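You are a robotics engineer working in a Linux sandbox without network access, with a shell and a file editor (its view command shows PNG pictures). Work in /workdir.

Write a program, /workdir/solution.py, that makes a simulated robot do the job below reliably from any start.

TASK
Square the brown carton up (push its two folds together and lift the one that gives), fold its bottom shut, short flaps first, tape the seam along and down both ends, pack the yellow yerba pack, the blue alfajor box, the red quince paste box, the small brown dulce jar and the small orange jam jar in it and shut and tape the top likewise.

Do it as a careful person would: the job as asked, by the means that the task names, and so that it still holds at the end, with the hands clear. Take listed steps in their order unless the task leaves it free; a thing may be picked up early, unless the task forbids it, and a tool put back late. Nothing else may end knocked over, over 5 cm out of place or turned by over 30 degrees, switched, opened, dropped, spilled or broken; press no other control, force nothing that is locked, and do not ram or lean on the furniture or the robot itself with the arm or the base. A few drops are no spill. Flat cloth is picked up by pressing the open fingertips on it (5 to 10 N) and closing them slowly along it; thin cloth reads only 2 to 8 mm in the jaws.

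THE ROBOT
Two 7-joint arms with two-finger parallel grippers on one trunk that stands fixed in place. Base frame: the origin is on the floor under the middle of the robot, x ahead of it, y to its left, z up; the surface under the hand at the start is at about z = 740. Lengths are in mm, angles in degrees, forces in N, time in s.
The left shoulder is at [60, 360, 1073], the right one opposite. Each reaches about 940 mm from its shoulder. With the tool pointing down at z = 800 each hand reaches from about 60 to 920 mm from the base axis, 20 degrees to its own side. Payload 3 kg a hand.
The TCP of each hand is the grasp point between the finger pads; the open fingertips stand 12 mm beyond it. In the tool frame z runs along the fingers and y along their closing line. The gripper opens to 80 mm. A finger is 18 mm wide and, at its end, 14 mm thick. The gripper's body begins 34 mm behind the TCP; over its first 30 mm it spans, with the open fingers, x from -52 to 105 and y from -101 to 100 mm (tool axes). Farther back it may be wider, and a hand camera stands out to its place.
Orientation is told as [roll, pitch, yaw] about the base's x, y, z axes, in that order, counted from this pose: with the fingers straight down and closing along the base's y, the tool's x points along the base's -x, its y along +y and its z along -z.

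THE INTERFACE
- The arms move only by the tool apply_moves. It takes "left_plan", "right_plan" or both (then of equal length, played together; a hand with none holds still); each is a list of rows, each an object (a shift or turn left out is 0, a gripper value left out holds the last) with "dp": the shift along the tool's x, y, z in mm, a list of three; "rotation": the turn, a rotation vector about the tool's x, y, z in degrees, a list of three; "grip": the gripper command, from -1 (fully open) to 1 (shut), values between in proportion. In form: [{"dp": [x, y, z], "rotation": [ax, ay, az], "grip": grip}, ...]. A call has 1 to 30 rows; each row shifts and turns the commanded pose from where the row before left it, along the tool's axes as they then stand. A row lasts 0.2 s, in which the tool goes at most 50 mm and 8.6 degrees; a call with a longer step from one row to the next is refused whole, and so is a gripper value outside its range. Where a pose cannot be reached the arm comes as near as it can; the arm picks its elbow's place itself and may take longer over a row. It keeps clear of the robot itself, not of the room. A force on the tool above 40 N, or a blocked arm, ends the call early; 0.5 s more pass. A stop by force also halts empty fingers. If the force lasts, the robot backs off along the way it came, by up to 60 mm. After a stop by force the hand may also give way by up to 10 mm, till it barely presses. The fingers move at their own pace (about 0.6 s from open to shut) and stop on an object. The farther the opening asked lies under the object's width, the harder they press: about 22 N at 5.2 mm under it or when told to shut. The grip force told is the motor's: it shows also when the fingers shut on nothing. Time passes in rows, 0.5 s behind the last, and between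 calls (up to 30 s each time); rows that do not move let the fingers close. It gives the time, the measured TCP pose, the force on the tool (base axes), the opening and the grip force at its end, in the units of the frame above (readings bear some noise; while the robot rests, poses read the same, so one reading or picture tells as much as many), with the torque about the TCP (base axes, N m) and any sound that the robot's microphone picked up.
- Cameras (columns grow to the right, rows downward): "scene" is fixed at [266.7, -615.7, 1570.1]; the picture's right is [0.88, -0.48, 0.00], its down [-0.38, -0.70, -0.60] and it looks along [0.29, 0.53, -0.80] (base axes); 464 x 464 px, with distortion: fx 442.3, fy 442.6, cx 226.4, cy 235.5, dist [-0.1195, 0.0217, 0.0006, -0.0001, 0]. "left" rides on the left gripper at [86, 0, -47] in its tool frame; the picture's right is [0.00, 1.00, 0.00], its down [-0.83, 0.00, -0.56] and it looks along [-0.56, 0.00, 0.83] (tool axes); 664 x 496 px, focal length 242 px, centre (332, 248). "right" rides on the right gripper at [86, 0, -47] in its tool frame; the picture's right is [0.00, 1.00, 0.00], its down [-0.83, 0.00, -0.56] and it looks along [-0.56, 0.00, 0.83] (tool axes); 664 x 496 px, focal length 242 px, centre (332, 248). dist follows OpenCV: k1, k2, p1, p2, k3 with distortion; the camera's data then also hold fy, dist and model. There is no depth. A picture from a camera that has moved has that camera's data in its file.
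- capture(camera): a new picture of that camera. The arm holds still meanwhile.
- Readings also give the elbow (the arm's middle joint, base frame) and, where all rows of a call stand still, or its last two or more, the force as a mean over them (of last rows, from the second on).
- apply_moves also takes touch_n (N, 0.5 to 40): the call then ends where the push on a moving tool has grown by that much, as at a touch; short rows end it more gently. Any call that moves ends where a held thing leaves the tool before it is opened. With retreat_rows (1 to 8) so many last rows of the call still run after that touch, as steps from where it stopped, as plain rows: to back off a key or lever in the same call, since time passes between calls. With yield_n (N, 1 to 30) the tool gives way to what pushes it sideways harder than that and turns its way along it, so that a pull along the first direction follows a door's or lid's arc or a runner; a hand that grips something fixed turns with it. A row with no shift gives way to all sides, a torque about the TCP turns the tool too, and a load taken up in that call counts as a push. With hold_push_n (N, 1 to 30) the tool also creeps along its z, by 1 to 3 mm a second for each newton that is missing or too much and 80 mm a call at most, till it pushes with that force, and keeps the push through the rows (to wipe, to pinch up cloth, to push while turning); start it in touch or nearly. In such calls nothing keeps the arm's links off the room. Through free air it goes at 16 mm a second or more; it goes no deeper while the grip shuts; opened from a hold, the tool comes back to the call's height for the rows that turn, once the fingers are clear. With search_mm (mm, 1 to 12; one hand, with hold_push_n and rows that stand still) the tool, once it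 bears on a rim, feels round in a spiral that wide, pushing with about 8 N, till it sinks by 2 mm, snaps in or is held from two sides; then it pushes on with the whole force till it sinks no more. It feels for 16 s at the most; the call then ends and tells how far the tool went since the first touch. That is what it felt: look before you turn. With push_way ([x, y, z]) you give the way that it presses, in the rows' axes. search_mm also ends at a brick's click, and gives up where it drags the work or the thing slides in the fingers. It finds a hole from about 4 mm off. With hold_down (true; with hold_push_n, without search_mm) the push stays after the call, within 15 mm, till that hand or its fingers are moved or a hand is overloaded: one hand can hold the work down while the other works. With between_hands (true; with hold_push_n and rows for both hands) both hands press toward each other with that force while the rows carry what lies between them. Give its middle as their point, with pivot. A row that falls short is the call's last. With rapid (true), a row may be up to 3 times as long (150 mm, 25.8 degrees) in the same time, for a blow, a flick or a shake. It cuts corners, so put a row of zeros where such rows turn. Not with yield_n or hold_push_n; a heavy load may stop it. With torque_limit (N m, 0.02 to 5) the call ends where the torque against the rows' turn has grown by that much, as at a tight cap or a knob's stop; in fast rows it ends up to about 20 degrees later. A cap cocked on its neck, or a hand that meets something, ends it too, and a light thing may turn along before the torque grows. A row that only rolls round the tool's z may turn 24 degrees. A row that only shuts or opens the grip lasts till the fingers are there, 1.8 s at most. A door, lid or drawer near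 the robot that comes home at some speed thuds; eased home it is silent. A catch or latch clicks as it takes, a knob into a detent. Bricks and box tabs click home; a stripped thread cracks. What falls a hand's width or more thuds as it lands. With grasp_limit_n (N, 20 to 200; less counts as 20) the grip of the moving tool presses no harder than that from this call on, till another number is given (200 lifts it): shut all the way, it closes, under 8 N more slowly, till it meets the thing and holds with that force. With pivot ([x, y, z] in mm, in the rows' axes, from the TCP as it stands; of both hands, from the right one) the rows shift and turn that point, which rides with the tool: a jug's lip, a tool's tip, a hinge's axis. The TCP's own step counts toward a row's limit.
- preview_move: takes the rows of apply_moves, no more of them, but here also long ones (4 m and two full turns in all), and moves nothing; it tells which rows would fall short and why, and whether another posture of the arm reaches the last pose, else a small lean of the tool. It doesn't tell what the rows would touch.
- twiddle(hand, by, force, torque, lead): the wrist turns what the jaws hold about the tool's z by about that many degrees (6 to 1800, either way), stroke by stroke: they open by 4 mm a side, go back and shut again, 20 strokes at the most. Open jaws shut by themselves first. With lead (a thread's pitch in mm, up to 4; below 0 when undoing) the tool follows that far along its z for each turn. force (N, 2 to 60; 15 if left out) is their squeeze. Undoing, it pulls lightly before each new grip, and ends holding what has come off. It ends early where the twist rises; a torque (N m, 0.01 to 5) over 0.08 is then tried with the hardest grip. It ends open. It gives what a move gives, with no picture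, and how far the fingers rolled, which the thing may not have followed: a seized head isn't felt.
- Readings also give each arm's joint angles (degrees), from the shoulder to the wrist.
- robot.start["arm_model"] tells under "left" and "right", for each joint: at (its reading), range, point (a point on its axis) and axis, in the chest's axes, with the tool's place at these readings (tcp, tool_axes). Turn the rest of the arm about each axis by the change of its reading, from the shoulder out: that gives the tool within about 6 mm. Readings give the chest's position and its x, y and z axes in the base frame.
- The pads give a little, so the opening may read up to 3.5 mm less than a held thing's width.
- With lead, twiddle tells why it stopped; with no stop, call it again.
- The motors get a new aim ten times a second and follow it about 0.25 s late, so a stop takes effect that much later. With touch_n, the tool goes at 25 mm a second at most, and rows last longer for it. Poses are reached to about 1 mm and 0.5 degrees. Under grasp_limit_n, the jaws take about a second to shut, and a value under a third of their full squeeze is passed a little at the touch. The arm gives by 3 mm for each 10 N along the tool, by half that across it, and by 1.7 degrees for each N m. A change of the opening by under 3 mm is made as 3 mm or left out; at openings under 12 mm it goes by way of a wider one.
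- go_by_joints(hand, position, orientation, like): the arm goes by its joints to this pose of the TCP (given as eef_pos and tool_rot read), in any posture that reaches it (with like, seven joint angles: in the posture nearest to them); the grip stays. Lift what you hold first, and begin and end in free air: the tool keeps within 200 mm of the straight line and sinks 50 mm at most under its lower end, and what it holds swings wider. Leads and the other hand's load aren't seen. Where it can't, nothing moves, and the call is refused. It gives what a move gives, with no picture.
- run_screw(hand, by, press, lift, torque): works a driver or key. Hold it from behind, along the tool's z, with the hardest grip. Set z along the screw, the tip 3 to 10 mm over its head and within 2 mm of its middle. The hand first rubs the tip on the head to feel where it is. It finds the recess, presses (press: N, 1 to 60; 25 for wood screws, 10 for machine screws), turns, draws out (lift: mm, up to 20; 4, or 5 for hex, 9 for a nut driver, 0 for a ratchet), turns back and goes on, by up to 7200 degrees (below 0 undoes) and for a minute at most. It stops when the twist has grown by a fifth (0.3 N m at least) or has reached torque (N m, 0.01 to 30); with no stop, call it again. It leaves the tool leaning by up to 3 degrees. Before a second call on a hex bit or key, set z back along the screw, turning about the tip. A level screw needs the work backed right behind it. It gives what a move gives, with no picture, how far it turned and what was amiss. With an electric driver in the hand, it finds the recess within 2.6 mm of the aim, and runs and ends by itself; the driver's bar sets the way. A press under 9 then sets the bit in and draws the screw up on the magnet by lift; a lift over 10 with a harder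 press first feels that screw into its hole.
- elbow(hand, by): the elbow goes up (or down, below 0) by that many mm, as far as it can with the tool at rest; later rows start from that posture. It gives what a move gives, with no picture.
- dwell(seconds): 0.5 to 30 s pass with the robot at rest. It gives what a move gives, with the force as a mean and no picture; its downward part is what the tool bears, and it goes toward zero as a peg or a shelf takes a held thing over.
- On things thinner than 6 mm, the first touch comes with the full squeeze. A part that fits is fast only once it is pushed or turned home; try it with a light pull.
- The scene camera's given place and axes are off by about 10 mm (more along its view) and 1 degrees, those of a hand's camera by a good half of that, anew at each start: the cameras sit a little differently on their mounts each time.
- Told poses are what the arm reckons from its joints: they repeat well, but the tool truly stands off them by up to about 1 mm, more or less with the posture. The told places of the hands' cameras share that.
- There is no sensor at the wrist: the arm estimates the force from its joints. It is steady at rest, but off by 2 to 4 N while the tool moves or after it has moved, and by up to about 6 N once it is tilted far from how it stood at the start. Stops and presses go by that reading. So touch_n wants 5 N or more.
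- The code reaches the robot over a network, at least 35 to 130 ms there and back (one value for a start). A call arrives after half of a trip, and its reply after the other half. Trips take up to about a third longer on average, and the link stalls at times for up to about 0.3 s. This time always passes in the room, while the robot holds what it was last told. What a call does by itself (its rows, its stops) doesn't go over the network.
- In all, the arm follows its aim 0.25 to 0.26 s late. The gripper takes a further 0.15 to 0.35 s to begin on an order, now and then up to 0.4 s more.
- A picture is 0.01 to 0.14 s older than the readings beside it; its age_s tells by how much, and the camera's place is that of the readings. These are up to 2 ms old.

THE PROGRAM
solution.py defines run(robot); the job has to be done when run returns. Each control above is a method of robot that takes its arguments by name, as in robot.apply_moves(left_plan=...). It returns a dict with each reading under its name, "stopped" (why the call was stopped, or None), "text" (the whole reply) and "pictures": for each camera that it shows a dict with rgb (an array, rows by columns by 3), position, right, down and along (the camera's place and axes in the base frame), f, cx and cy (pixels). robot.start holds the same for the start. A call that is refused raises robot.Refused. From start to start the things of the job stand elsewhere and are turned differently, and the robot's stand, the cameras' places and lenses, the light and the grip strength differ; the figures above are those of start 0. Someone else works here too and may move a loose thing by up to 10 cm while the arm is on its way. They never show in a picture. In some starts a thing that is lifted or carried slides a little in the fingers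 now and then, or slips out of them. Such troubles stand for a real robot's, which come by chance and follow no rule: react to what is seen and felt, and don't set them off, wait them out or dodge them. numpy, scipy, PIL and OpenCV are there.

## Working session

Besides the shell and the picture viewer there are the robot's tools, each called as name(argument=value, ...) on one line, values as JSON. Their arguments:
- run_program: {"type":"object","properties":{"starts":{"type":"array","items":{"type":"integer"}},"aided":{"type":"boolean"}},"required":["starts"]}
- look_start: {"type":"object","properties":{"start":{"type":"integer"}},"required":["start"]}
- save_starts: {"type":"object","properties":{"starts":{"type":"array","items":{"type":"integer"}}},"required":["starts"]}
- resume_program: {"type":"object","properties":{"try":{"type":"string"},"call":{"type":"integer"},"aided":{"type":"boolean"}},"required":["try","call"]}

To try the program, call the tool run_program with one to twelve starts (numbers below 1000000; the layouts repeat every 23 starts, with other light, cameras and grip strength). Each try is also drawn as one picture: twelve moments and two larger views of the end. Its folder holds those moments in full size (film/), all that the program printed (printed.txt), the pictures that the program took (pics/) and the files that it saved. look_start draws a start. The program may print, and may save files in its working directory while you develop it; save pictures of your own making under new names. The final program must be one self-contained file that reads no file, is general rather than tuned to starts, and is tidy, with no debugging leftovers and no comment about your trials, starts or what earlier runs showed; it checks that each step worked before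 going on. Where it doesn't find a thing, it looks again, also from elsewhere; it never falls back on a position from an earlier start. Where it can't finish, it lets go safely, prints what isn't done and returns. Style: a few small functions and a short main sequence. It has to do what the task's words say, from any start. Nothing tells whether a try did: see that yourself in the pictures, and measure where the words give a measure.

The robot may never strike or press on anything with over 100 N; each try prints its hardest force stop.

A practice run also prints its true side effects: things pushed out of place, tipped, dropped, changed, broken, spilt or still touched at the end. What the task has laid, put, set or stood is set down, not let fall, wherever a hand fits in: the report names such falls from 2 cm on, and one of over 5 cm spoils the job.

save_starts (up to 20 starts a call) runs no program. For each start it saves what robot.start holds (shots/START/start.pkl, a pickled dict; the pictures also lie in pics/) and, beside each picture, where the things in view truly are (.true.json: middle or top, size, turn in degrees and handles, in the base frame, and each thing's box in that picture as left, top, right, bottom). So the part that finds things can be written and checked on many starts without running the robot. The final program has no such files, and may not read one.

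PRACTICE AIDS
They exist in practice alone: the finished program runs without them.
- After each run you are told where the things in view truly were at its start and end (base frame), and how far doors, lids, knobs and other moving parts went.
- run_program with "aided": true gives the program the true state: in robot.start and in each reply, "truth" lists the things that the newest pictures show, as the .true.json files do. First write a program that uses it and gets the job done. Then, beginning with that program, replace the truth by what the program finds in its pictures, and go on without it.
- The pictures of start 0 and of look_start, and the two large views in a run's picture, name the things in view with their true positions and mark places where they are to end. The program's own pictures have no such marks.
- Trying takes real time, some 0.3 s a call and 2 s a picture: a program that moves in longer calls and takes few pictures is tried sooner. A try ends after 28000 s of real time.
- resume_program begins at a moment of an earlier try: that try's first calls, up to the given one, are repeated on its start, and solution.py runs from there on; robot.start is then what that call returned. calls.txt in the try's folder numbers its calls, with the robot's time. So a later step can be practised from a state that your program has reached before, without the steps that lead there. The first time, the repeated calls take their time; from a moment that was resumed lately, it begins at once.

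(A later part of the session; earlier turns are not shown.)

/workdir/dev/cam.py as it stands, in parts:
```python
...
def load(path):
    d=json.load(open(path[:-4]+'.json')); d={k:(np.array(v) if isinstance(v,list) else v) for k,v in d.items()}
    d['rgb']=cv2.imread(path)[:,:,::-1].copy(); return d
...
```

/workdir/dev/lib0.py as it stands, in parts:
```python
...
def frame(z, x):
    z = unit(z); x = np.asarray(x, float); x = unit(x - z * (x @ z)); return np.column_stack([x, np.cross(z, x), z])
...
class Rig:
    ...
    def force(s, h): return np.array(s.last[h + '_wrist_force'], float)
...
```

View /workdir/dev/a.png

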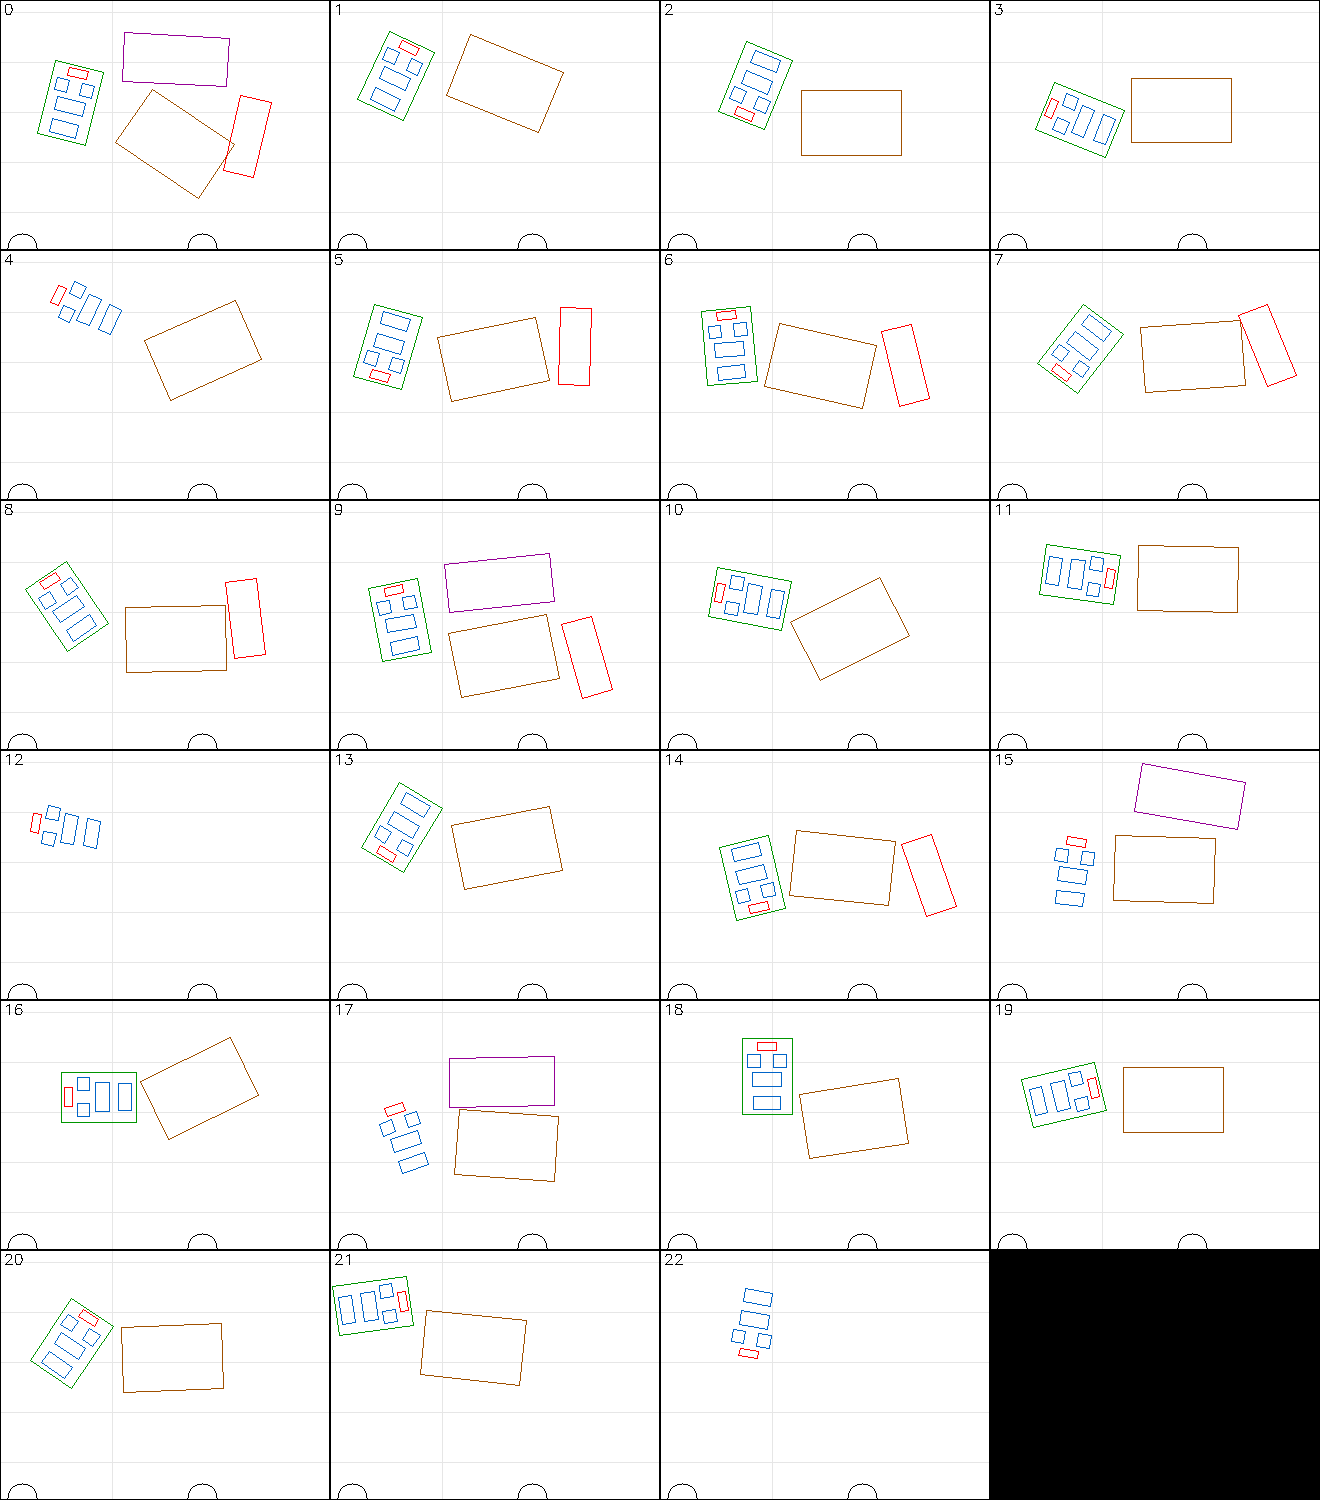

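View /workdir/dev/b.png

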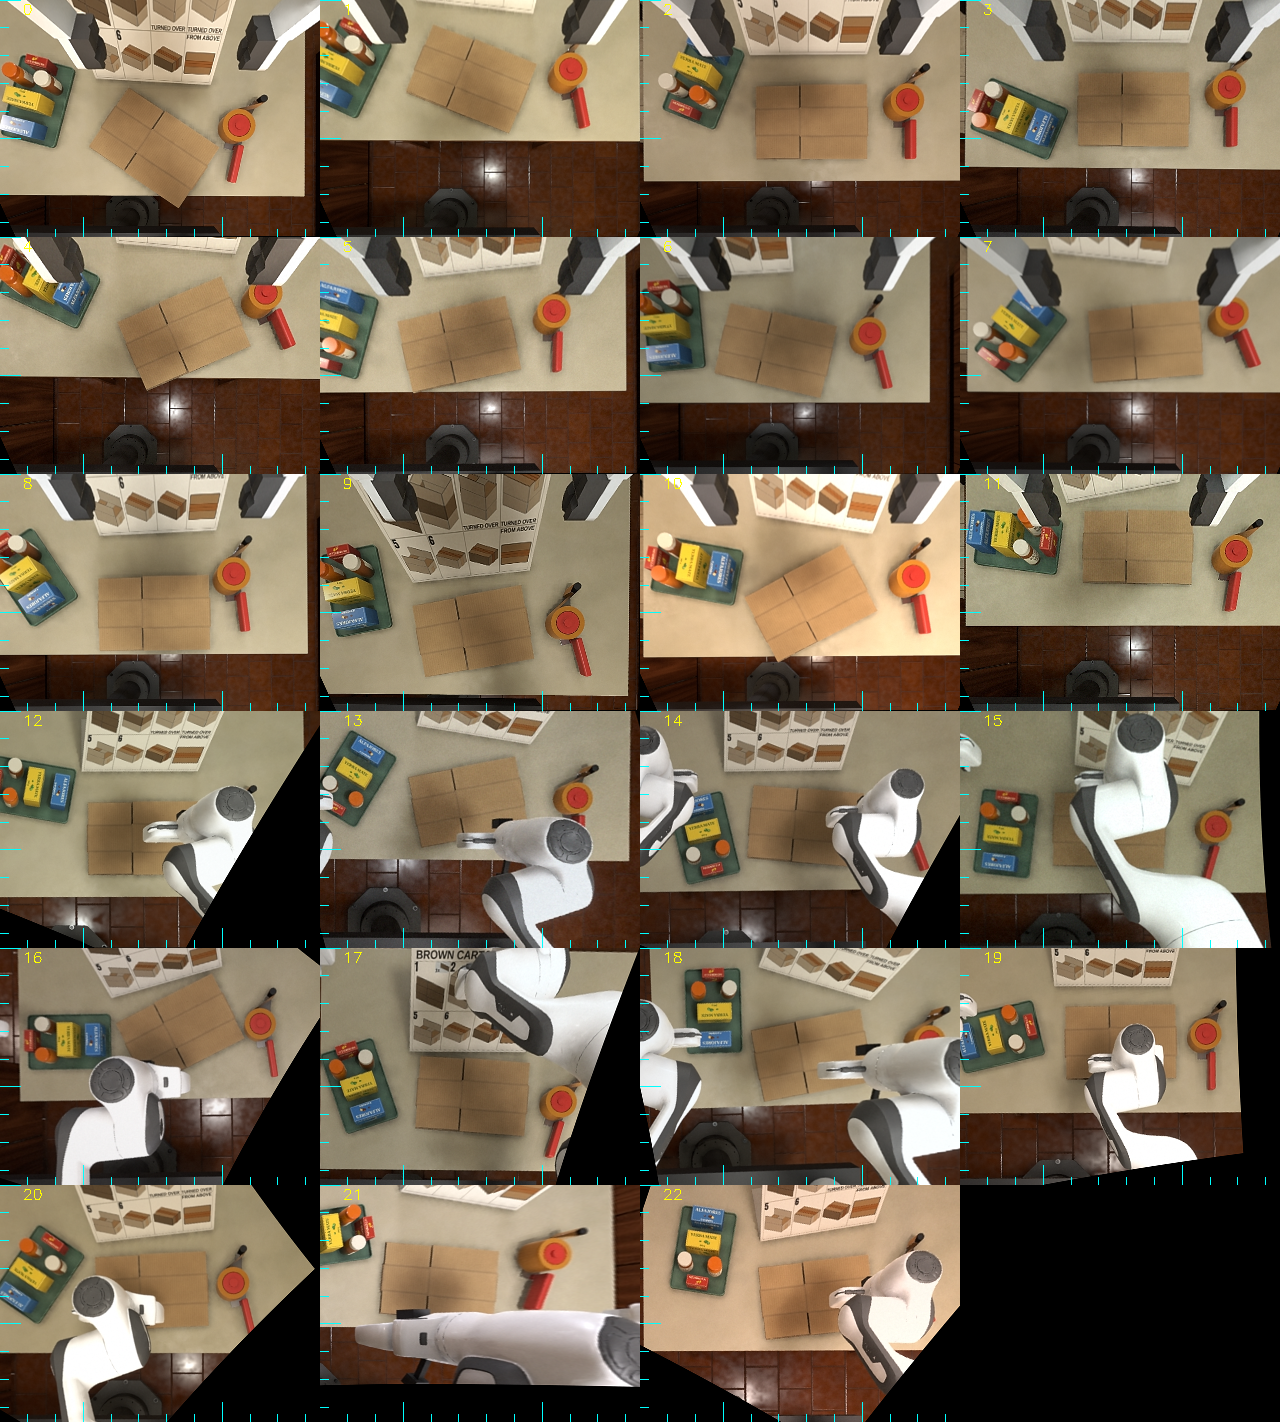

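```bash
mkdir -p /workdir/dev/src; cd /workdir/dev/src; cat > a_base.py <<'E'
import cv2
import numpy as np
from scipy.optimize import least_squares
from scipy.spatial.transform import Rotation

HANDS = ('left', 'right')


class Trouble(Exception):
    """A step did not work."""


# ---------------------------------------------------------------- poses (4 x 4, mm and degrees)

def shift(x=0.0, y=0.0, z=0.0):
    pose = np.eye(4)
    pose[:3, 3] = x, y, z
    return pose


def spin(vector):
    pose = np.eye(4)
    pose[:3, :3] = Rotation.from_rotvec(vector, degrees=True).as_matrix()
    return pose


def rx(a): return spin([a, 0, 0])
def ry(a): return spin([0, a, 0])
def rz(a): return spin([0, 0, a])
def sin(a): return np.sin(np.radians(a))
def cos(a): return np.cos(np.radians(a))
def inv(pose): return np.linalg.inv(pose)
def norm(v): return np.linalg.norm(v, axis=-1)
def unit(v): return v / norm(v)[..., None]
def dot(a, b): return (a * b).sum(-1)
def wrap(a, period=360): return (a + period / 2) % period - period / 2
def heading(pose): return np.degrees(np.arctan2(pose[1, 0], pose[0, 0]))
def rotvec(pose): return Rotation.from_matrix(pose[:3, :3]).as_rotvec(degrees=True)
def apply(pose, points): return np.asarray(points, float) @ pose[:3, :3].T + pose[:3, 3]
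def place(x, y, z, yaw): return shift(x, y, z) @ rz(yaw)


DOWN = ry(180)                      # fingers down, closing along y, camera towards -x
MIRROR = np.diag([1.0, -1.0, 1.0, 1.0])


def blend(a, b, f):
    pose = a @ spin(f * rotvec(inv(a) @ b))
    pose[:3, 3] = a[:3, 3] + f * (b[:3, 3] - a[:3, 3])
    return pose


def refine(plan, step, turn):
    """Splits the legs of a plan {hand: poses} evenly, for all its hands alike."""
    out = {hand: [poses[0]] for hand, poses in plan.items()}
    for k in range(1, len(next(iter(plan.values())))):
        legs = [inv(poses[k - 1]) @ poses[k] for poses in plan.values()]
        n = int(max(max(norm(leg[:3, 3]) / step, norm(rotvec(leg)) / turn) for leg in legs)) + 1
        for hand, poses in plan.items():
            out[hand] += [blend(poses[k - 1], poses[k], i / n) for i in range(1, n + 1)]
    return out


def pair(frames, poses):
    """The left hand takes these poses in these frames, the right one their mirror images."""
    frames = frames if isinstance(frames, list) else [frames] * len(poses)
    return {'left': [f @ p for f, p in zip(frames, poses)],
            'right': [f @ MIRROR @ p @ MIRROR for f, p in zip(frames, poses)]}


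def part(plan, start, stop=None):
    return {hand: poses[start:stop] for hand, poses in plan.items()}


# ---------------------------------------------------------------- the arms

SHOULDER = np.array([60.0, -360.0, 1073.0])         # of the right arm; the left is its mirror image
LOW = np.array([-164, -99, -164, 6, -164, -33, -209.0])
HIGH = np.array([164, 99, 164, 174, 164, 179, 119.0])
HAND_BALLS = np.array([[0, y, -66, 33] for y in (-68, -34, 0, 34, 68)]
                      + [[0, y, -10, 20] for y in (-36, 0, 36)]
                      + [[86, 0, -62, 24], [50, 0, -85, 24], [0, 0, -120, 46], [0, 0, -165, 48], [0, 0, -207, 55]], float)


def sided(hand, pose):
    return MIRROR @ pose @ MIRROR if hand == 'left' else pose


def links(hand, q):
    """Elbows, wrists and tool poses for rows of joint angles."""
    def turned(axes, angles): return Rotation.from_euler(axes, angles, degrees=True).as_matrix()
    upper = turned('ZYZ', q[:, :3])
    elbow = SHOULDER + upper @ [82.5, 0, 316]
    fore = upper @ turned('Y', q[:, 3:4])
    wrist = elbow + fore @ [-82.5, 0, 384]
    head = fore @ turned('ZY', q[:, 4:6])
    tool = np.tile(np.eye(4), (len(q), 1, 1))
    tool[:, :3, :3], tool[:, :3, 3] = head @ turned('Z', q[:, 6:]), wrist + head @ [-88, 0, 207]
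    side = [1, -1, 1] if hand == 'left' else 1
    return elbow * side, wrist * side, sided(hand, tool)


def postures(hand, pose):
    """The joint angles that reach a pose, for many values of the last joint."""
    def angle(a, b, axis): return np.degrees(np.arctan2(dot(np.cross(a, b), axis), dot(a, b)))
    x, y, z, p = sided(hand, pose)[:3].T
    q7 = np.arange(LOW[6] + 1, HIGH[6], 4.0)
    offset = np.outer(cos(q7), x) - np.outer(sin(q7), y)
    a6 = np.cross(z, offset)
    reach = p - 207 * z + 88 * offset - SHOULDER
    r, upper, fore = norm(reach), np.hypot(316, 82.5), np.hypot(384, 82.5)
    bend1, bend2 = np.arctan2(82.5, 316), np.arctan2(82.5, 384)
    found = []
    with np.errstate(invalid='ignore'):
        q4 = 180 + np.degrees(bend1 + bend2 - np.arccos((upper ** 2 + fore ** 2 - r ** 2) / (2 * upper * fore)))
        along = unit(reach - a6 * dot(reach, a6)[:, None])
        c = np.cos(np.arccos((fore ** 2 + r ** 2 - upper ** 2) / (2 * fore * r)) + bend2) * r / dot(reach, along)
        for sign in (1, -1):
            a5 = along * c[:, None] + sign * np.cross(a6, along) * np.sqrt(1 - c * c)[:, None]
            a4 = unit(np.cross(reach, a5))
            a3 = a5 * cos(q4)[:, None] - np.cross(a4, a5) * sin(q4)[:, None]
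            for front in (1, -1):
                q1 = np.degrees(np.arctan2(front * a3[:, 1], front * a3[:, 0]))
                a2 = np.column_stack([-sin(q1), cos(q1), 0 * q1])
                found.append(np.column_stack([q1, front * np.degrees(np.arccos(a3[:, 2])), angle(a2, a4, a3), q4,
                                              angle(a4, a6, a5), angle(a5, z[None], a6), q7]))
        q = np.vstack(found)
        return q[((q > LOW) & (q < HIGH)).all(1) & (np.abs(q[:, 0]) < 115)]


def balls(hand, q, load=()):
    """Balls that cover an arm, its hand and the load: centres (rows of q, balls, 3) and radii."""
    elbow, wrist, tool = links(hand, q)
    local = np.vstack([HAND_BALLS, *load])
    on_hand = np.einsum('nij,bj->nbi', tool[:, :3, :3], local[:, :3]) + tool[:, None, :3, 3]
    on_arm = np.stack([wrist + (elbow - wrist) * f for f in np.linspace(0, 1, 6)], 1)
    return np.concatenate([on_hand, on_arm], 1), np.concatenate([local[:, 3], np.full(6, 70.0)])


def block(pose, xs, ys, zs):
    """An obstacle: a box in the given frame."""
    low, high = np.array([xs, ys, zs], float).T
    return inv(pose @ shift(*(low + high) / 2)), (high - low) / 2


def clearance(points, radii, blocks):
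    """The least gap between each row of balls and the obstacles."""
    gap = np.full(points.shape[:-2], 1e3)
    for to_local, half in blocks:
        d = np.abs(apply(to_local, points)) - half
        gap = np.minimum(gap, (norm(np.maximum(d, 0)) + np.minimum(d.max(-1), 0) - radii).min(-1))
    return gap


BODY = [block(np.eye(4), (-200, 130), (-250, 250), (0, 1100)), block(np.eye(4), (-200, 140), (-450, 450), (0, 950))]


def best_chain(hand, poses, blocks, load=(), near=None):
    """The postures along a path that keep farthest from joint limits and obstacles: (margin, postures)."""
    rows = []
    for pose in refine({hand: poses}, 90, 15)[hand]:
        q = postures(hand, pose)
        if not len(q):
            return -99, None
        points, radii = balls(hand, q, load)
        arm = clearance(points[:, -6:], radii[-6:], blocks + BODY)
        merit = np.minimum.reduce([np.minimum(q - LOW, HIGH - q).min(1), q[:, 3] - 35, arm, (points[:, -1, 2] - 1000) / 4])
        state = np.column_stack([q[:, 3:], points[:, -1] / 4])
        cost = 0.02 * np.abs(q[:, :3]).sum(1) + (1400 - points[:, -1, 2]) / 60 - 0.1 * merit
        if rows:
            _, last, last_merit, last_cost, _ = rows[-1]
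            jump = np.abs(state[:, None] - last[None]).max(2)
            through = np.where(jump < 30, np.minimum(last_merit[None], merit[:, None]), -99)
            total = last_cost[None] + cost[:, None] + 0.1 * jump
            back = (np.minimum(through, 25) - 0.02 * total).argmax(1)
            merit, cost = through[np.arange(len(q)), back], total[np.arange(len(q)), back]
        else:
            back = np.zeros(len(q), int)
            cost = cost + (0 if near is None else 0.2 * np.abs(q - near).max(1))
        rows.append((q, state, merit, cost, back))
    k = (np.minimum(rows[-1][2], 25) - 0.02 * rows[-1][3]).argmax()
    margin, chain = rows[-1][2][k], []
    for q, _, _, _, back in rows[::-1]:
        chain.insert(0, q[k])
        k = back[k]
    return margin, np.array(chain)


def hand_gap(poses, blocks, load=()):
    local = np.vstack([HAND_BALLS, *load])
    return clearance(np.array([apply(p, local[:, :3]) for p in poses]), local[:, 3], blocks).min()


class Rig:
    """The robot: readings, straight moves, planned travel and pictures."""

    def __init__(self, robot):
        self.robot = robot
        self.load = {hand: () for hand in HANDS}
        self.mount = {hand: np.eye(4) for hand in HANDS}
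        self.read(robot.start)
        self.aim = dict(self.pose)

    def read(self, reply):
        self.reply = reply
        self.pose = {hand: shift(*reply[hand + '_eef_pos']) @ rz(yaw) @ ry(pitch) @ rx(roll) @ DOWN
                     for hand in HANDS for roll, pitch, yaw in [reply[hand + '_tool_rot']]}
        self.q, self.force, self.opening = ({hand: np.array(reply[f'{hand}_{key}'], float) for hand in HANDS}
                                            for key in ('joint angles', 'wrist_force', 'opening'))
        return reply

    def move(self, plan, step=40, turn=7, **options):
        """Follows {hand: poses} in straight legs. Returns what was heard; a touch (touch_n) ends it early."""
        path = refine({hand: [self.aim[hand], *poses] for hand, poses in plan.items()}, step, turn)
        heard = ''
        for k in range(0, len(next(iter(path.values()))) - 1, 30):
            rows = {}
            for hand, poses in part(path, k, k + 31).items():
                legs = [inv(a) @ b for a, b in zip(poses, poses[1:])]
                rows[hand + '_plan'] = [{'dp': leg[:3, 3].tolist(), 'rotation': rotvec(leg).tolist()} for leg in legs]
                self.aim[hand] = poses[-1]
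            reply = self.read(self.robot.apply_moves(**rows, **options))
            heard += ''.join(line for line in reply['text'].splitlines() if line.startswith('heard'))
            errors = [inv(self.aim[hand]) @ self.pose[hand] for hand in plan]
            if reply['stopped'] or any(norm(e[:3, 3]) > 18 or norm(rotvec(e)) > 8 for e in errors):
                self.aim.update({hand: self.pose[hand] for hand in plan})
                if 'touch_n' in options and reply['stopped']:
                    break
                raise Trouble(reply['stopped'] or 'an arm fell short of its aim')
        return heard

    def nudge(self, hands, offset, **options):
        """Shifts hands along the base's axes."""
        return self.move({hand: [shift(*offset) @ self.aim[hand]] for hand in hands}, **options)

    def grip(self, hands, opening, limit=200):
        rows = {hand + '_plan': [{'grip': float(np.clip(1 - opening / 40, -1, 1))}] for hand in hands}
        self.read(self.robot.apply_moves(**rows, grasp_limit_n=limit))

    def rest(self, seconds):
        self.read(self.robot.dwell(seconds=seconds))

    def room(self, hand, q, blocks):
        """The least gap to obstacles, the trunk and the other arm, for rows of joint angles."""
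        other = HANDS[hand == 'left']
        points, radii = balls(hand, q, self.load[hand])
        others, sizes = balls(other, self.q[other][None], self.load[other])
        between = norm(points[:, :, None] - others[0]) - radii[:, None] - sizes
        return np.minimum(clearance(points, radii, blocks + BODY), between.min((1, 2)))

    def route(self, hand, goal, blocks, rng):
        """Joint angles along a free way to the goal, or None."""
        start = self.q[hand]
        ends = self.room(hand, np.array([start, goal]), blocks)
        for attempt in range(600):
            fractions = [[], [0.5], [0.25, 0.75]][min(attempt, 1 + attempt % 2)]
            vias = [np.clip(start + (goal - start) * f + rng.normal(0, 6 + attempt / 15, 7), LOW + 8, HIGH - 8) for f in fractions]
            stops = [start, *vias, goal]
            way = np.vstack([np.linspace(a, b, int(np.abs(b - a).max() / 2.5) + 2)[1:] for a, b in zip(stops, stops[1:])])
            gone = [np.abs(way - end).max(1) for end in (start, goal)]
            need = np.minimum.reduce([ends[0] - 3 + gone[0] / 2, ends[1] - 3 + gone[1] / 2, np.full(len(way), 35.0)])
            if (self.room(hand, way, blocks) > need).all():
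                return np.vstack([np.linspace(a, b, int(np.abs(b - a).max() / 35) + 2)[1:] for a, b in zip(stops, stops[1:])])

    def travel(self, hand, poses, blocks, work=None):
        """Goes round the obstacles to the first pose, in a posture from which the others can be followed."""
        margin, chain = best_chain(hand, poses, blocks if work is None else work, self.load[hand], self.q[hand])
        if margin < -5:
            raise Trouble(f'a place is out of the {hand} arm\'s reach')
        rng = np.random.default_rng(0)
        for _ in range(4):
            way = self.route(hand, chain[0], blocks, rng)
            if way is None:
                break
            try:
                for q, pose in zip(way, links(hand, way)[2]):
                    self.hop(hand, pose, q)
                return
            except self.robot.Refused:
                continue
        raise Trouble(f'the {hand} arm finds no free way')

    def hop(self, hand, pose, q):
        r = (pose @ DOWN)[:3, :3]
        yaw = np.degrees(np.arctan2(r[1, 0], r[0, 0]))
        r = rz(-yaw)[:3, :3] @ r
        angles = [np.degrees(np.arctan2(-r[1, 2], r[1, 1])), np.degrees(np.arctan2(-r[2, 0], r[0, 0])), yaw]
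        reply = self.read(self.robot.go_by_joints(hand=hand, position=pose[:3, 3].tolist(),
                                                  orientation=[float(a) for a in angles], like=q.tolist()))
        self.aim[hand] = self.pose[hand] if reply['stopped'] else pose
        if reply['stopped']:
            raise Trouble(reply['stopped'])
E
cat > ../t.py <<'E'
import sys,time,pickle; sys.path.insert(0,'src')
from a_base import *
np.set_printoptions(suppress=True,precision=1,linewidth=200)
d=pickle.load(open('../shots/3/start.pkl','rb'))
for h in HANDS:
    q=np.array([d[h+'_joint angles']]); e,w,T=links(h,q); print(T[0,:3,3],d[h+'_eef_pos'],e,d[h+'_elbow'])
    P=place(500,100,900,30)@rx(20)@DOWN; Q=postures(h,P); print(len(Q),np.abs(links(h,Q)[2]-P).max())
t=time.time(); m,c=best_chain('right',[place(500,-300,900,0)@DOWN,place(600,-100,800,90)@DOWN],[]); print(m,c,time.time()-t)
E
cd ..; python3 t.py; cat ../runs/034_start2/T.json | python3 -c "
import json,sys
T=json.load(sys.stdin)
for n in T:
    if 'gun' in n or 'leaf' in n: print(T[n])"; for s in 0 1 2 3 4 5 6 7 8 9 10 11; do python3 -c "
import json
T=json.load(open('../runs/034_start$s/T.json')); print($s,[(T[n]['centre'][:2],T[n]['yaw']) if n in T else None for n in ('red tape gun','carton leaflet','green parts tray')])"; done
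```

```text
[ 591.7  160.  1010.5] [591.5, 159.6, 1010.6] [[ 173.8  319.2 1376.4]] [174.1, 319.0, 1375.9]
36 4.547473508864641e-13
[ 461.9 -279.3  998.7] [462.4, -279.1, 999.1] [[  38.6 -353.9 1398.8]] [39.1, -354.0, 1399.1]
25 3.410605131648481e-13
26.021114336678693 [[-73.4   0.2  81.1 148.   -0.3  32.    8. ]
 [ 15.7   5.5  -4.  144.1   0.8  30.4  -4. ]
 [  3.8  11.2  10.8 139.5  -4.2  29.5 -12. ]
 [ 10.7  16.6   7.  134.4  -4.1  29.1 -24. ]
 [  7.   22.6  13.1 128.6 -10.2  29.7 -32. ]
 [  4.5  29.   18.1 122.1 -16.9  31.2 -40. ]
 [  2.1  36.1  23.2 114.7 -24.6  33.9 -48. ]] 0.00837254524230957
{'name': 'red tape gun', 'centre': [579.0, -635.0, 769.0], 'size': [307.0, 125.0, 58.0], 'yaw': 0.0, 'tilt': 0, 'foot_top_z': [740.0, 798.0], 'handles': [[486.0, -652.0, 769.0]]}
0 [([507.0, -537.0], -13.0), ([813.0, -251.0], -93.0), ([640.0, 170.0], 76.0)]
1 [([686.0, -588.0], 11.0), None, ([749.0, 187.0], 65.0)]
2 [([579.0, -635.0], 0.0), None, ([709.0, 69.0], -112.0)]
3 [([630.0, -635.0], 0.0), None, ([572.0, 92.0], 158.0)]
4 [([732.0, -639.0], 23.0), None, None]
5 [([667.0, -528.0], -2.0), None, ([664.0, 219.0], -106.0)]
6 [([591.0, -530.0], 14.0), None, ([667.0, 175.0], 95.0)]
7 [([670.0, -659.0], 22.0), None, ([656.0, 90.0], -128.0)]
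8 [([578.0, -529.0], 7.0), None, ([627.0, 184.0], 124.0)]
9 [([423.0, -575.0], 16.0), ([721.0, -226.0], -84.0), ([571.0, 172.0], 101.0)]
10 [([574.0, -655.0], 9.0), None, ([657.0, 93.0], 169.0)]
11 [([652.0, -667.0], -9.0), None, ([753.0, 93.0], -8.0)]
```

```bash
cd /workdir/dev; cat > src/x_dev.py <<'E'
import json, os
np.set_printoptions(suppress=True, precision=1, linewidth=200)
def truth(rep, name):
    for t in rep.get('truth', []):
        if t['name'] == name: return t
def flaps(rep):
    out = []
    for t in rep.get('truth', []):
        n = t['name']
        if n == 'brown carton': out.append(f"C{[round(x) for x in t['centre']]} y{t['yaw']:.0f} t{t['tilt']}")
        elif n == 'brown carton inside': out.append(f"I{[round(x) for x in t['top']]}")
        elif n in ('brown carton left wall', 'brown carton right wall'): out.append(f"w={t['now']:.0f}")
        elif n.startswith('brown carton') and n.endswith('flap'): out.append(n.split()[3][0].upper() + n.split()[2][0] + f"={t['now']:.0f}")
    return ' '.join(sorted(set(out)))
def say(rig, *a): print(*a, rig.force['left'].round(0), rig.force['right'].round(0), flaps(rig.reply))
def snap(rig, *cams):
    for c in cams: rep = rig.robot.capture(camera=c)
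    return rep
def world2():
    T = np.eye(4)
    return [block(T, (348, 1148), (-800, 400), (600, 740)), block(place(805, -190, 740, -2) @ ry(36), (0, 150), (-210, 210), (0, 328)),
            block(place(709, 69, 740, -112), (-75, 75), (-140, 135), (0, 75)), block(place(579, -635, 740, 0), (-153, 153), (-62, 62), (0, 58))]
E
cat > src/t_clamp.py <<'E'
def clamp_pose(half, roll):
    lean = 20 * cos(roll)
    return shift(0, half + 9 * abs(sin(lean))) @ ry(roll) @ rx(lean - 90) @ rz(90) @ DOWN @ shift(0, 0, -12)


def clamp_plan(start, end, size, contact, roll, turn):
    """Clamp a box of this size standing at start, turn it about y, and set it down at end."""
    half, top = size[1] / 2, np.hypot(size[0], size[2]) / 2 + 15 if turn else size[2] / 2 + 5
    low = size[0] / 2 if turn == 90 else size[2] / 2
    stations = [(0, size[2] / 2, 22), (0, size[2] / 2, 6), (0, size[2] / 2, -4.5)]
    stations += [(f, top, -4.5) for f in np.linspace(0, 1, 13)] + [(1, low + 8, -4.5), (1, low - 1, -4.5), (1, low - 1, 22)]
    frames = [blend(start, end, f) @ shift(*apply(shift(0, 0, z) @ ry(turn * f), contact)) for f, z, _ in stations]
    return pair(frames, [clamp_pose(half + gap, roll + turn * f) for f, _, gap in stations])
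def score(plan, blocks):
    return [round(best_chain(h, plan[h], blocks)[0]) for h in plan], [round(hand_gap(plan[h], blocks)) for h in plan]
E
cat > t.py <<'E'
exec(open('src/a_base.py').read()); exec(open('src/x_dev.py').read()); exec(open('src/t_clamp.py').read())
W=world2()
print('flip')
for x,y,e in ((536,-187,35),(480,-230,35),(480,-230,45),(600,-200,20),(600,-250,20),(600,-200,-15)):
  for roll,turn in ((0,-180),(-180,180)):
    print(x,y,e,roll,[score(clamp_plan(place(x,y,740,e),place(x,y-40,740,e1),(247,167,184),[0,0,10],roll,turn),W[:2]) for e1 in (-15,0,15)])
print('quarter')
for x,y,e in ((420,-250,10),(480,-250,0),(520,-280,-34),(520,-300,27),(600,-300,0),(600,-250,-22),(600,-330,24)):
    print(x,y,e,[(r,score(clamp_plan(place(x,y,740,e),place(max(x,480),-250,740,0),(260,247,167),[-20,0,54],r,90),W[:2])[0]) for r in (-210,-180,-150,-90,-60,-45,-30,-15)])
E
python3 t.py
```

```text
flip
536 -187 35 0 [([-99, 31], [1, 1]), ([-99, 45], [1, 1]), ([-99, 50], [1, 1])]
536 -187 35 -180 [([-99, 31], [22, 22]), ([-99, 45], [22, 22]), ([-99, 50], [22, 22])]
480 -230 35 0 [([-99, 25], [1, 1]), ([-99, 38], [1, 1]), ([-99, 49], [1, 1])]
480 -230 35 -180 [([-99, 25], [22, 22]), ([-99, 38], [22, 22]), ([-99, 50], [22, 22])]
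480 -230 45 0 [([-99, 25], [1, 1]), ([-99, 38], [1, 1]), ([-99, 49], [1, 1])]
480 -230 45 -180 [([-99, 25], [22, 22]), ([-99, 38], [22, 22]), ([-99, 51], [22, 22])]
600 -200 20 0 [([26, 43], [1, 1]), ([22, 50], [1, 1]), ([15, 49], [1, 1])]
600 -200 20 -180 [([31, 43], [22, 22]), ([31, 50], [22, 22]), ([21, 46], [22, 22])]
600 -250 20 0 [([24, 46], [1, 1]), ([18, 48], [1, 1]), ([11, 46], [1, 1])]
600 -250 20 -180 [([28, 46], [22, 22]), ([28, 47], [22, 22]), ([18, 42], [22, 22])]
600 -200 -15 0 [([38, 35], [1, 1]), ([44, 37], [1, 1]), ([36, 39], [1, 1])]
600 -200 -15 -180 [([35, 39], [22, 22]), ([41, 40], [22, 22]), ([35, 40], [22, 22])]
quarter
420 -250 10 [(-210, [6, 25]), (-180, [22, 36]), (-150, [34, 43]), (-90, [24, 38]), (-60, [10, 34]), (-45, [6, 32]), (-30, [8, 32]), (-15, [14, 23])]
480 -250 0 [(-210, [25, 25]), (-180, [47, 36]), (-150, [42, 43]), (-90, [37, 37]), (-60, [35, 33]), (-45, [30, 31]), (-30, [27, 31]), (-15, [15, 23])]
520 -280 -34 [(-210, [39, 5]), (-180, [38, 11]), (-150, [24, 16]), (-90, [31, 14]), (-60, [41, 7]), (-45, [31, 5]), (-30, [19, 5]), (-15, [11, 8])]
520 -300 27 [(-210, [-99, 29]), (-180, [-99, 54]), (-150, [13, 43]), (-90, [5, 41]), (-60, [-99, 48]), (-45, [-99, 43]), (-30, [-99, 27]), (-15, [-99, 19])]
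600 -300 0 [(-210, [29, 29]), (-180, [46, 47]), (-150, [47, 54]), (-90, [49, 51]), (-60, [35, 47]), (-45, [23, 35]), (-30, [11, 23]), (-15, [3, 7])]
600 -250 -22 [(-210, [39, 25]), (-180, [42, 32]), (-150, [31, 39]), (-90, [36, 35]), (-60, [35, 28]), (-45, [23, 27]), (-30, [11, 23]), (-15, [3, 7])]
600 -330 24 [(-210, [-99, 37]), (-180, [13, 29]), (-150, [27, 9]), (-90, [17, 12]), (-60, [-99, 30]), (-45, [-99, 35]), (-30, [-99, 23]), (-15, [3, 7])]
```

```bash
cd /workdir/dev; cat > t.py <<'E'
exec(open('src/a_base.py').read()); exec(open('src/x_dev.py').read())
GRASP=shift(-45,-17,0)@DOWN
def roller(a,z,tilt): return shift(a,0,z)@ry(90-tilt)@rx(90)@shift(-141.5,50.5,0)@GRASP
def stroke(top): return [roller(a,top+z,t) for a,z,t in ((150,-54,0),(128,-54,0),(128,11,0),(30,11,0),(-115,11,35),(-128,0,50),(-128,-54,55),(-128,-54,38),(-170,-54,38))]
T=np.eye(4); W=[block(T,(200,1148),(-800,400),(600,740))]
E_=(-30,-20,-10,0,10,20,30,40)
print(E_)
for x in (470,500,530,560,600):
  for y in (-160,-220,-280,-330):
    o=[]
    for e in E_:
        S=place(x,y,740,e)
        g=min(best_chain('right',[S@p for p in stroke(t)],W)[0] for t in (184,104))
        l=min(best_chain('left',[S@shift(-70,0,t+5)@ry(0)@DOWN],W)[0] for t in (184,104))
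        o.append('%3d/%-3d'%(g,l))
    print(x,y,' '.join(o))
E
python3 t.py
```

```text
(-30, -20, -10, 0, 10, 20, 30, 40)
470 -160 -99/57  -99/58  -99/60  -99/62  -99/55   13/43   23/31   25/27 
470 -220 -99/65  -99/64  -99/62  -99/59   10/51   19/39   25/31   31/27 
470 -280 -99/54  -99/52  -99/49    6/46   16/42   24/37   26/27   38/19 
470 -330 -99/39  -99/36    2/32   12/27   21/21   25/12   33/-99  41/-99
500 -160 -99/61  -99/62  -99/64  -99/66    0/55   16/47   25/35   30/27 
500 -220 -99/62  -99/61  -99/60  -99/58   11/51   22/43   25/35   36/27 
500 -280 -99/49  -99/47  -99/44    8/41   18/36   25/31   31/25   36/17 
500 -330 -99/33  -99/30    4/26   14/19   24/11   26/-99  37/-99  36/-99
530 -160 -99/65    4/66  -99/65  -99/64    3/59   19/47   25/39   23/27 
530 -220   0/59  -99/58  -99/55  -99/53   13/49   25/43   29/35   25/27 
530 -280 -99/44  -99/42  -99/38   10/34   21/29   25/23   32/15   25/2  
530 -330 -99/26  -99/22    3/16   16/7    25/-99  30/-99  30/-99  25/-99
560 -160   5/64    9/63  -99/62  -99/61    8/58   22/51   19/39  -99/31 
560 -220   5/54    4/52  -99/50    0/47   17/43   25/39   21/34    6/27 
560 -280   2/37  -99/35  -99/31   11/26   23/20   27/12   20/-99   7/-99
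560 -330 -99/15  -99/10    3/-1   18/-99  25/-99  25/-99  18/-99   4/-99
600 -160  10/59   15/58    3/56    4/54   14/51   12/47  -99/43  -99/31 
600 -220  11/46    9/44  -99/41    6/38   20/33   12/28  -99/21  -99/13 
600 -280   9/26  -99/23    0/18   14/11   25/-6    8/-99 -99/-99 -99/-99
600 -330   4/-99 -99/-99   6/-99  21/-99  20/-99  -2/-99 -99/-99 -99/-99
```

```bash
cd /workdir; cut -c1-130 runs/024_start2/printed.txt | head -20; echo; cut -c1-130 runs/026_start2/printed.txt | head -14; echo; cut -c1-130 runs/027_start2/printed.txt | head -16;  echo; cut -c1-150 runs/016_start2/printed.txt | head -30
```

```text
[-0.  0.  2.] [-0. -0. -1.] Bb=0 Bf=-0 Bl=0 Br=1 C[412, -170, 872] y-105 t90 Tf=1 Tl=0 w=79
Bb=0 Bf=-0 Bl=0 Br=1 C[411, -170, 871] y-105 t90 Tb=1 Tf=1 Tl=0 Tr=0 w=80
    q [73.8, 22.0, -46.7, 117.5, 59.0, 55.4, -23.8] [1.6, -17.0, -15.1, 157.4, 38.2, 44.4, -26.8]
[-1.  1.  0.] [0. 2. 2.]
0 [ 0.  3. -1.] [-1. -3. -0.] Bb=0 Bf=-0 Bl=6 Br=5 C[414, -156, 872] y-105 t90 Tb=1 Tf=1 Tl=0 Tr=0 w=81
15 [1. 5. 2.] [-2. -7.  0.] Bb=0 Bf=-0 Bl=18 Br=16 C[411, -164, 873] y-105 t90 Tb=1 Tf=1 Tl=0 Tr=0 w=88
30 [2. 6. 1.] [-2. -7.  0.] Bb=0 Bf=-0 Bl=33 Br=32 C[411, -165, 874] y-105 t90 Tb=1 Tf=1 Tl=0 Tr=0 w=88
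50 [0. 0. 6.] [ 0. -2.  8.] Bb=0 Bf=-0 Bl=50 Br=48 C[411, -165, 871] y-105 t90 Tb=0 Tf=2 Tl=0 Tr=0 w=88
70 [-3.  2.  7.] [ 0. -2.  9.] Bb=0 Bf=-0 Bl=70 Br=68 C[410, -165, 871] y-105 t90 Tb=0 Tf=2 Tl=0 Tr=0 w=88
90 [-2.  1.  6.] [ 0. -2.  7.] Bb=0 Bf=-0 Bl=93 Br=94 C[410, -165, 871] y-105 t90 Tb=0 Tf=2 Tl=0 Tr=0 w=88
back [ 1.  0. -2.] [-0.  2.  0.] Bb=0 Bf=-0 Bl=47 Br=48 C[411, -165, 871] y-105 t90 Tb=0 Tl=0 Tr=0 w=88
105 [ 0. -2.  6.] [-0. -2.  5.] Bb=0 Bf=-0 Bl=110 Br=112 C[411, -165, 871] y-105 t90 Tb=0 Tl=0 Tr=0 w=88
120 [ 0. -3.  6.] [1. 3. 6.] Bb=0 Bf=-0 Bl=127 Br=129 C[411, -165, 871] y-105 t90 Tb=0 Tl=0 Tr=0 w=88
back [ 1.  0. -0.] [-1.  1. -1.] Bb=0 Bf=-0 Bl=65 Br=66 C[411, -165, 871] y-105 t90 Tb=0 Tl=0 Tr=0 w=88
Bb=0 Bf=-0 Bl=65 Br=66 C[411, -165, 871] y-105 t90 Tb=0 Tl=0 Tr=0 w=88
Bb=0 Bf=-0 Bl=65 Br=66 C[411, -165, 871] y-105 t90 Tb=0 Tf=1 Tl=0 Tr=0 w=88

120 [ 0. -2.  7.] [-0.  2.  7.] Bb=0 Bf=-0 Bl=129 Br=129 C[410, -165, 871] y-105 t90 Tl=0 Tr=0 w=88
again back [-1. -1. -1.] [ 0.  1. -1.] Bb=0 Bf=-0 Bl=69 Br=69 C[411, -165, 871] y-105 t90 Tl=0 Tr=0 w=88
120 [-0. -2.  6.] [-1.  2.  6.] Bb=0 Bf=-0 Bl=128 Br=130 C[411, -164, 871] y-105 t90 Tl=0 Tr=0 w=88
dwell [-2. -2.  6.] [0. 2. 5.] Bb=0 Bf=-0 Bl=130 Br=130 C[411, -164, 871] y-105 t90 Tl=0 Tr=0 w=88
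dwell [-2. -2.  6.] [0. 2. 5.] Bb=0 Bf=-0 Bl=130 Br=130 C[411, -164, 871] y-105 t90 Tl=0 Tr=0 w=88
dwell [-2. -2.  6.] [0. 2. 5.] Bb=0 Bf=-0 Bl=130 Br=130 C[411, -164, 871] y-105 t90 Tl=0 Tr=0 w=88
held back [0. 0. 0.] [0. 1. 0.] Bb=0 Bf=-0 Bl=78 Br=78 C[410, -164, 871] y-105 t90 Tl=0 Tr=0 w=88
Bb=0 Bf=-0 Bl=78 Br=78 C[410, -164, 871] y-105 t90 Tl=0 Tr=0 w=88
120 [ 0. -1.  5.] [-2.  2.  5.] Bb=0 Bf=-0 Bl=130 Br=130 C[411, -164, 871] y-105 t90 Tl=0 Tr=0 w=88
130 [-3. -5.  0.] [1. 5. 0.] Bb=0 Bf=-0 Bl=140 Br=141 C[410, -164, 871] y-105 t90 Tl=0 Tr=0 w=88
140 [-0. -2.  1.] [ 1.  5. -0.] Bb=0 Bf=-0 Bl=152 Br=152 C[409, -167, 871] y-104 t90 Tl=0 Tr=0 w=89
150 [-1. -5.  1.] [ 1.  6. -1.] Bb=0 Bf=-0 Bl=162 Br=164 C[410, -166, 872] y-104 t90 Tl=0 Tr=0 w=89
far back [-0. -1.  2.] [ 1.  1. -0.] Bb=0 Bf=-0 Bl=90 Br=90 C[410, -166, 871] y-104 t90 Tl=0 Tr=0 w=89

    q [8.8, 16.8, 55.1, 123.7, -60.5, 40.8, 92.1] [2.6, 25.0, 9.2, 95.8, 8.7, 86.8, -156.8]
[ 0. -1.  1.] [-0. -1.  1.]
0 [-3.  0.  1.] [ 3. -2. -0.] Bb=1 Bf=1 Bl=89 Br=90 C[410, -167, 871] y-104 t90 Tb=1 Tf=1 w=89
15 [-9.  0.  5.] [ 7. -2.  2.] Bb=14 Bf=13 Bl=89 Br=90 C[410, -167, 871] y-104 t90 Tb=1 Tf=1 w=89
30 [-8.  2.  4.] [ 8. -2.  3.] Bb=28 Bf=28 Bl=89 Br=90 C[410, -166, 871] y-104 t90 Tb=1 Tf=1 w=89
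50 [-3.  1. 11.] [ 3. -2.  7.] Bb=49 Bf=48 Bl=89 Br=90 C[411, -167, 871] y-104 t90 Tb=1 Tf=0 w=89
70 [-9.  4.  8.] [10. -4.  6.] Bb=67 Bf=67 Bl=89 Br=90 C[410, -167, 871] y-104 t90 Tb=1 Tf=1 w=89
85 [-6.  3.  8.] [ 4. -4.  7.] Bb=83 Bf=83 Bl=89 Br=90 C[409, -166, 871] y-104 t90 Tb=0 Tf=2 w=89
90 [-4. -0.  8.] [ 5. -1.  7.] Bb=87 Bf=86 Bl=90 Br=90 C[409, -166, 871] y-104 t90 Tb=0 Tf=1 w=89
94 [-2.  1.  8.] [ 3. -2.  9.] Bb=90 Bf=90 Bl=90 Br=90 C[410, -166, 871] y-104 t90 Tb=1 Tf=1 w=89
    q [13.8, 32.2, 46.4, 110.6, -70.8, 42.6, 90.7] [3.6, 15.2, 11.4, 117.6, 11.5, 74.0, -156.4]
dwell [-2.  1.  8.] [ 3. -2.  9.] Bb=90 Bf=90 Bl=90 Br=90 C[410, -166, 871] y-104 t90 Tb=1 Tf=1 w=89
back [-0.  0.  1.] [-0. -1. -0.] Bb=53 Bf=53 Bl=89 Br=90 C[410, -166, 871] y-104 t90 Tb=1 Tf=1 w=89
Bb=53 Bf=53 Bl=89 Br=90 C[410, -166, 871] y-104 t90 Tb=1 Tf=1 w=89

th=6.5 tilt=0 C=[561.0, -235.0, 742.0]
15 0 [-1.2 10.8  1.4] [  1.8 -10.2  -0.6] th=15.7 tilt=0 C=[560.0, -235.0, 742.0]
30 0 [-0.8  6.   2.1] [-0.1 -5.9  1. ] th=30.9 tilt=0 C=[560.0, -235.0, 742.0]
45 3 [-1.4  4.  -1.2] [ 1.4 -2.7 -0.1] th=44.6 tilt=2 C=[560.0, -235.0, 746.0]
60 12 [-0.3  1.6 -1. ] [-0.3 -4.6 -1.2] th=59.9 tilt=11 C=[560.0, -237.0, 765.0]
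75 22 [-1.   0.1 -0.9] [ 0.4 -1.6 -0.8] th=74.7 tilt=21 C=[560.0, -244.0, 785.0]
90 30 [-0.3  0.6 -1.9] [-0.8 -1.9 -0.5] th=90.1 tilt=29 C=[560.0, -251.0, 801.0]
105 35 [-1.1  1.8 -1.4] [-0.7 -3.1 -0.1] th=95.4 tilt=21 C=[560.0, -268.0, 834.0]
118 38 [-1.3  1.1 -1.4] [-0.6 -2.6  0.6] th=117.8 tilt=38 C=[560.0, -257.0, 815.0]
130 40 [-1.4  1.1 -0.7] [ 0.2 -1.1  0. ] th=130.0 tilt=40 C=[560.0, -250.0, 819.0]
140 42 [ 0.4 14.6 -2.2] [ -0.6 -17.1   1.4] th=135.0 tilt=42 C=[562.0, -236.0, 822.0]
133 48 [-0.2  1.3 -1.3] [-1.1  0.1  1.6] th=133.5 tilt=48 C=[560.0, -232.0, 831.0]
125 55 [-0.2 -0.4 -1.8] [-0.5 -0.5  1.4] th=124.1 tilt=56 C=[560.0, -222.0, 840.0]
118 62 [-0.2 -1.6 -1.1] [ 0.4 -0.6  1.4] th=117.1 tilt=63 C=[560.0, -219.0, 848.0]
112 70 [-0.7  2.2 -0.6] [-0.9  0.8  0.9] th=110.6 tilt=70 C=[560.0, -219.0, 855.0]
106 80 [-1.5  1.1  1.8] [-1.  -1.4  0.3] th=104.5 tilt=80 C=[560.0, -231.0, 860.0]
[-1.6  1.2  1.6] th=105.0 tilt=80 C=[559.0, -231.0, 860.0]
5 [-1.4  0.9  1.6] th=103.5 tilt=80 C=[559.0, -232.0, 860.0]
12 [-1.   0.3  1.4] th=99.8 tilt=79 C=[559.0, -234.0, 860.0]
25 [-1.6  0.2  0.8] th=80.5 tilt=80 C=[560.0, -239.0, 862.0]
60 [-1.6  0.2  0.8] th=78.1 tilt=78 C=[560.0, -234.0, 861.0]
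85 [2.3 0.4 1.9] th=83.1 tilt=83 C=[560.0, -245.0, 862.0]
90 [-1.   0.7  3.8] th=88.2 tilt=88 C=[560.0, -255.0, 863.0]
95 [-0.7  0.2  5.1] th=90.9 tilt=91 C=[558.0, -261.0, 864.0]
  short 29 left 12.4 2.0 [37.5, 47.3, 21.1, 57.1, -13.3, 74.8, -35.1]
th=77.6 tilt=78 C=[559.0, -234.0, 860.0]
th=76.4 tilt=76 C=[559.0, -231.0, 860.0]
   T  C[559.0, -231.0, 860.0] y-90.0 t76 lw=76 bw=104 ltf=0 lbf=0 Bbf=0 Btf=0 rw=76 rbf=1 rtf=0 G[579.0, -635.0, 769.0] y0.0 t0
```

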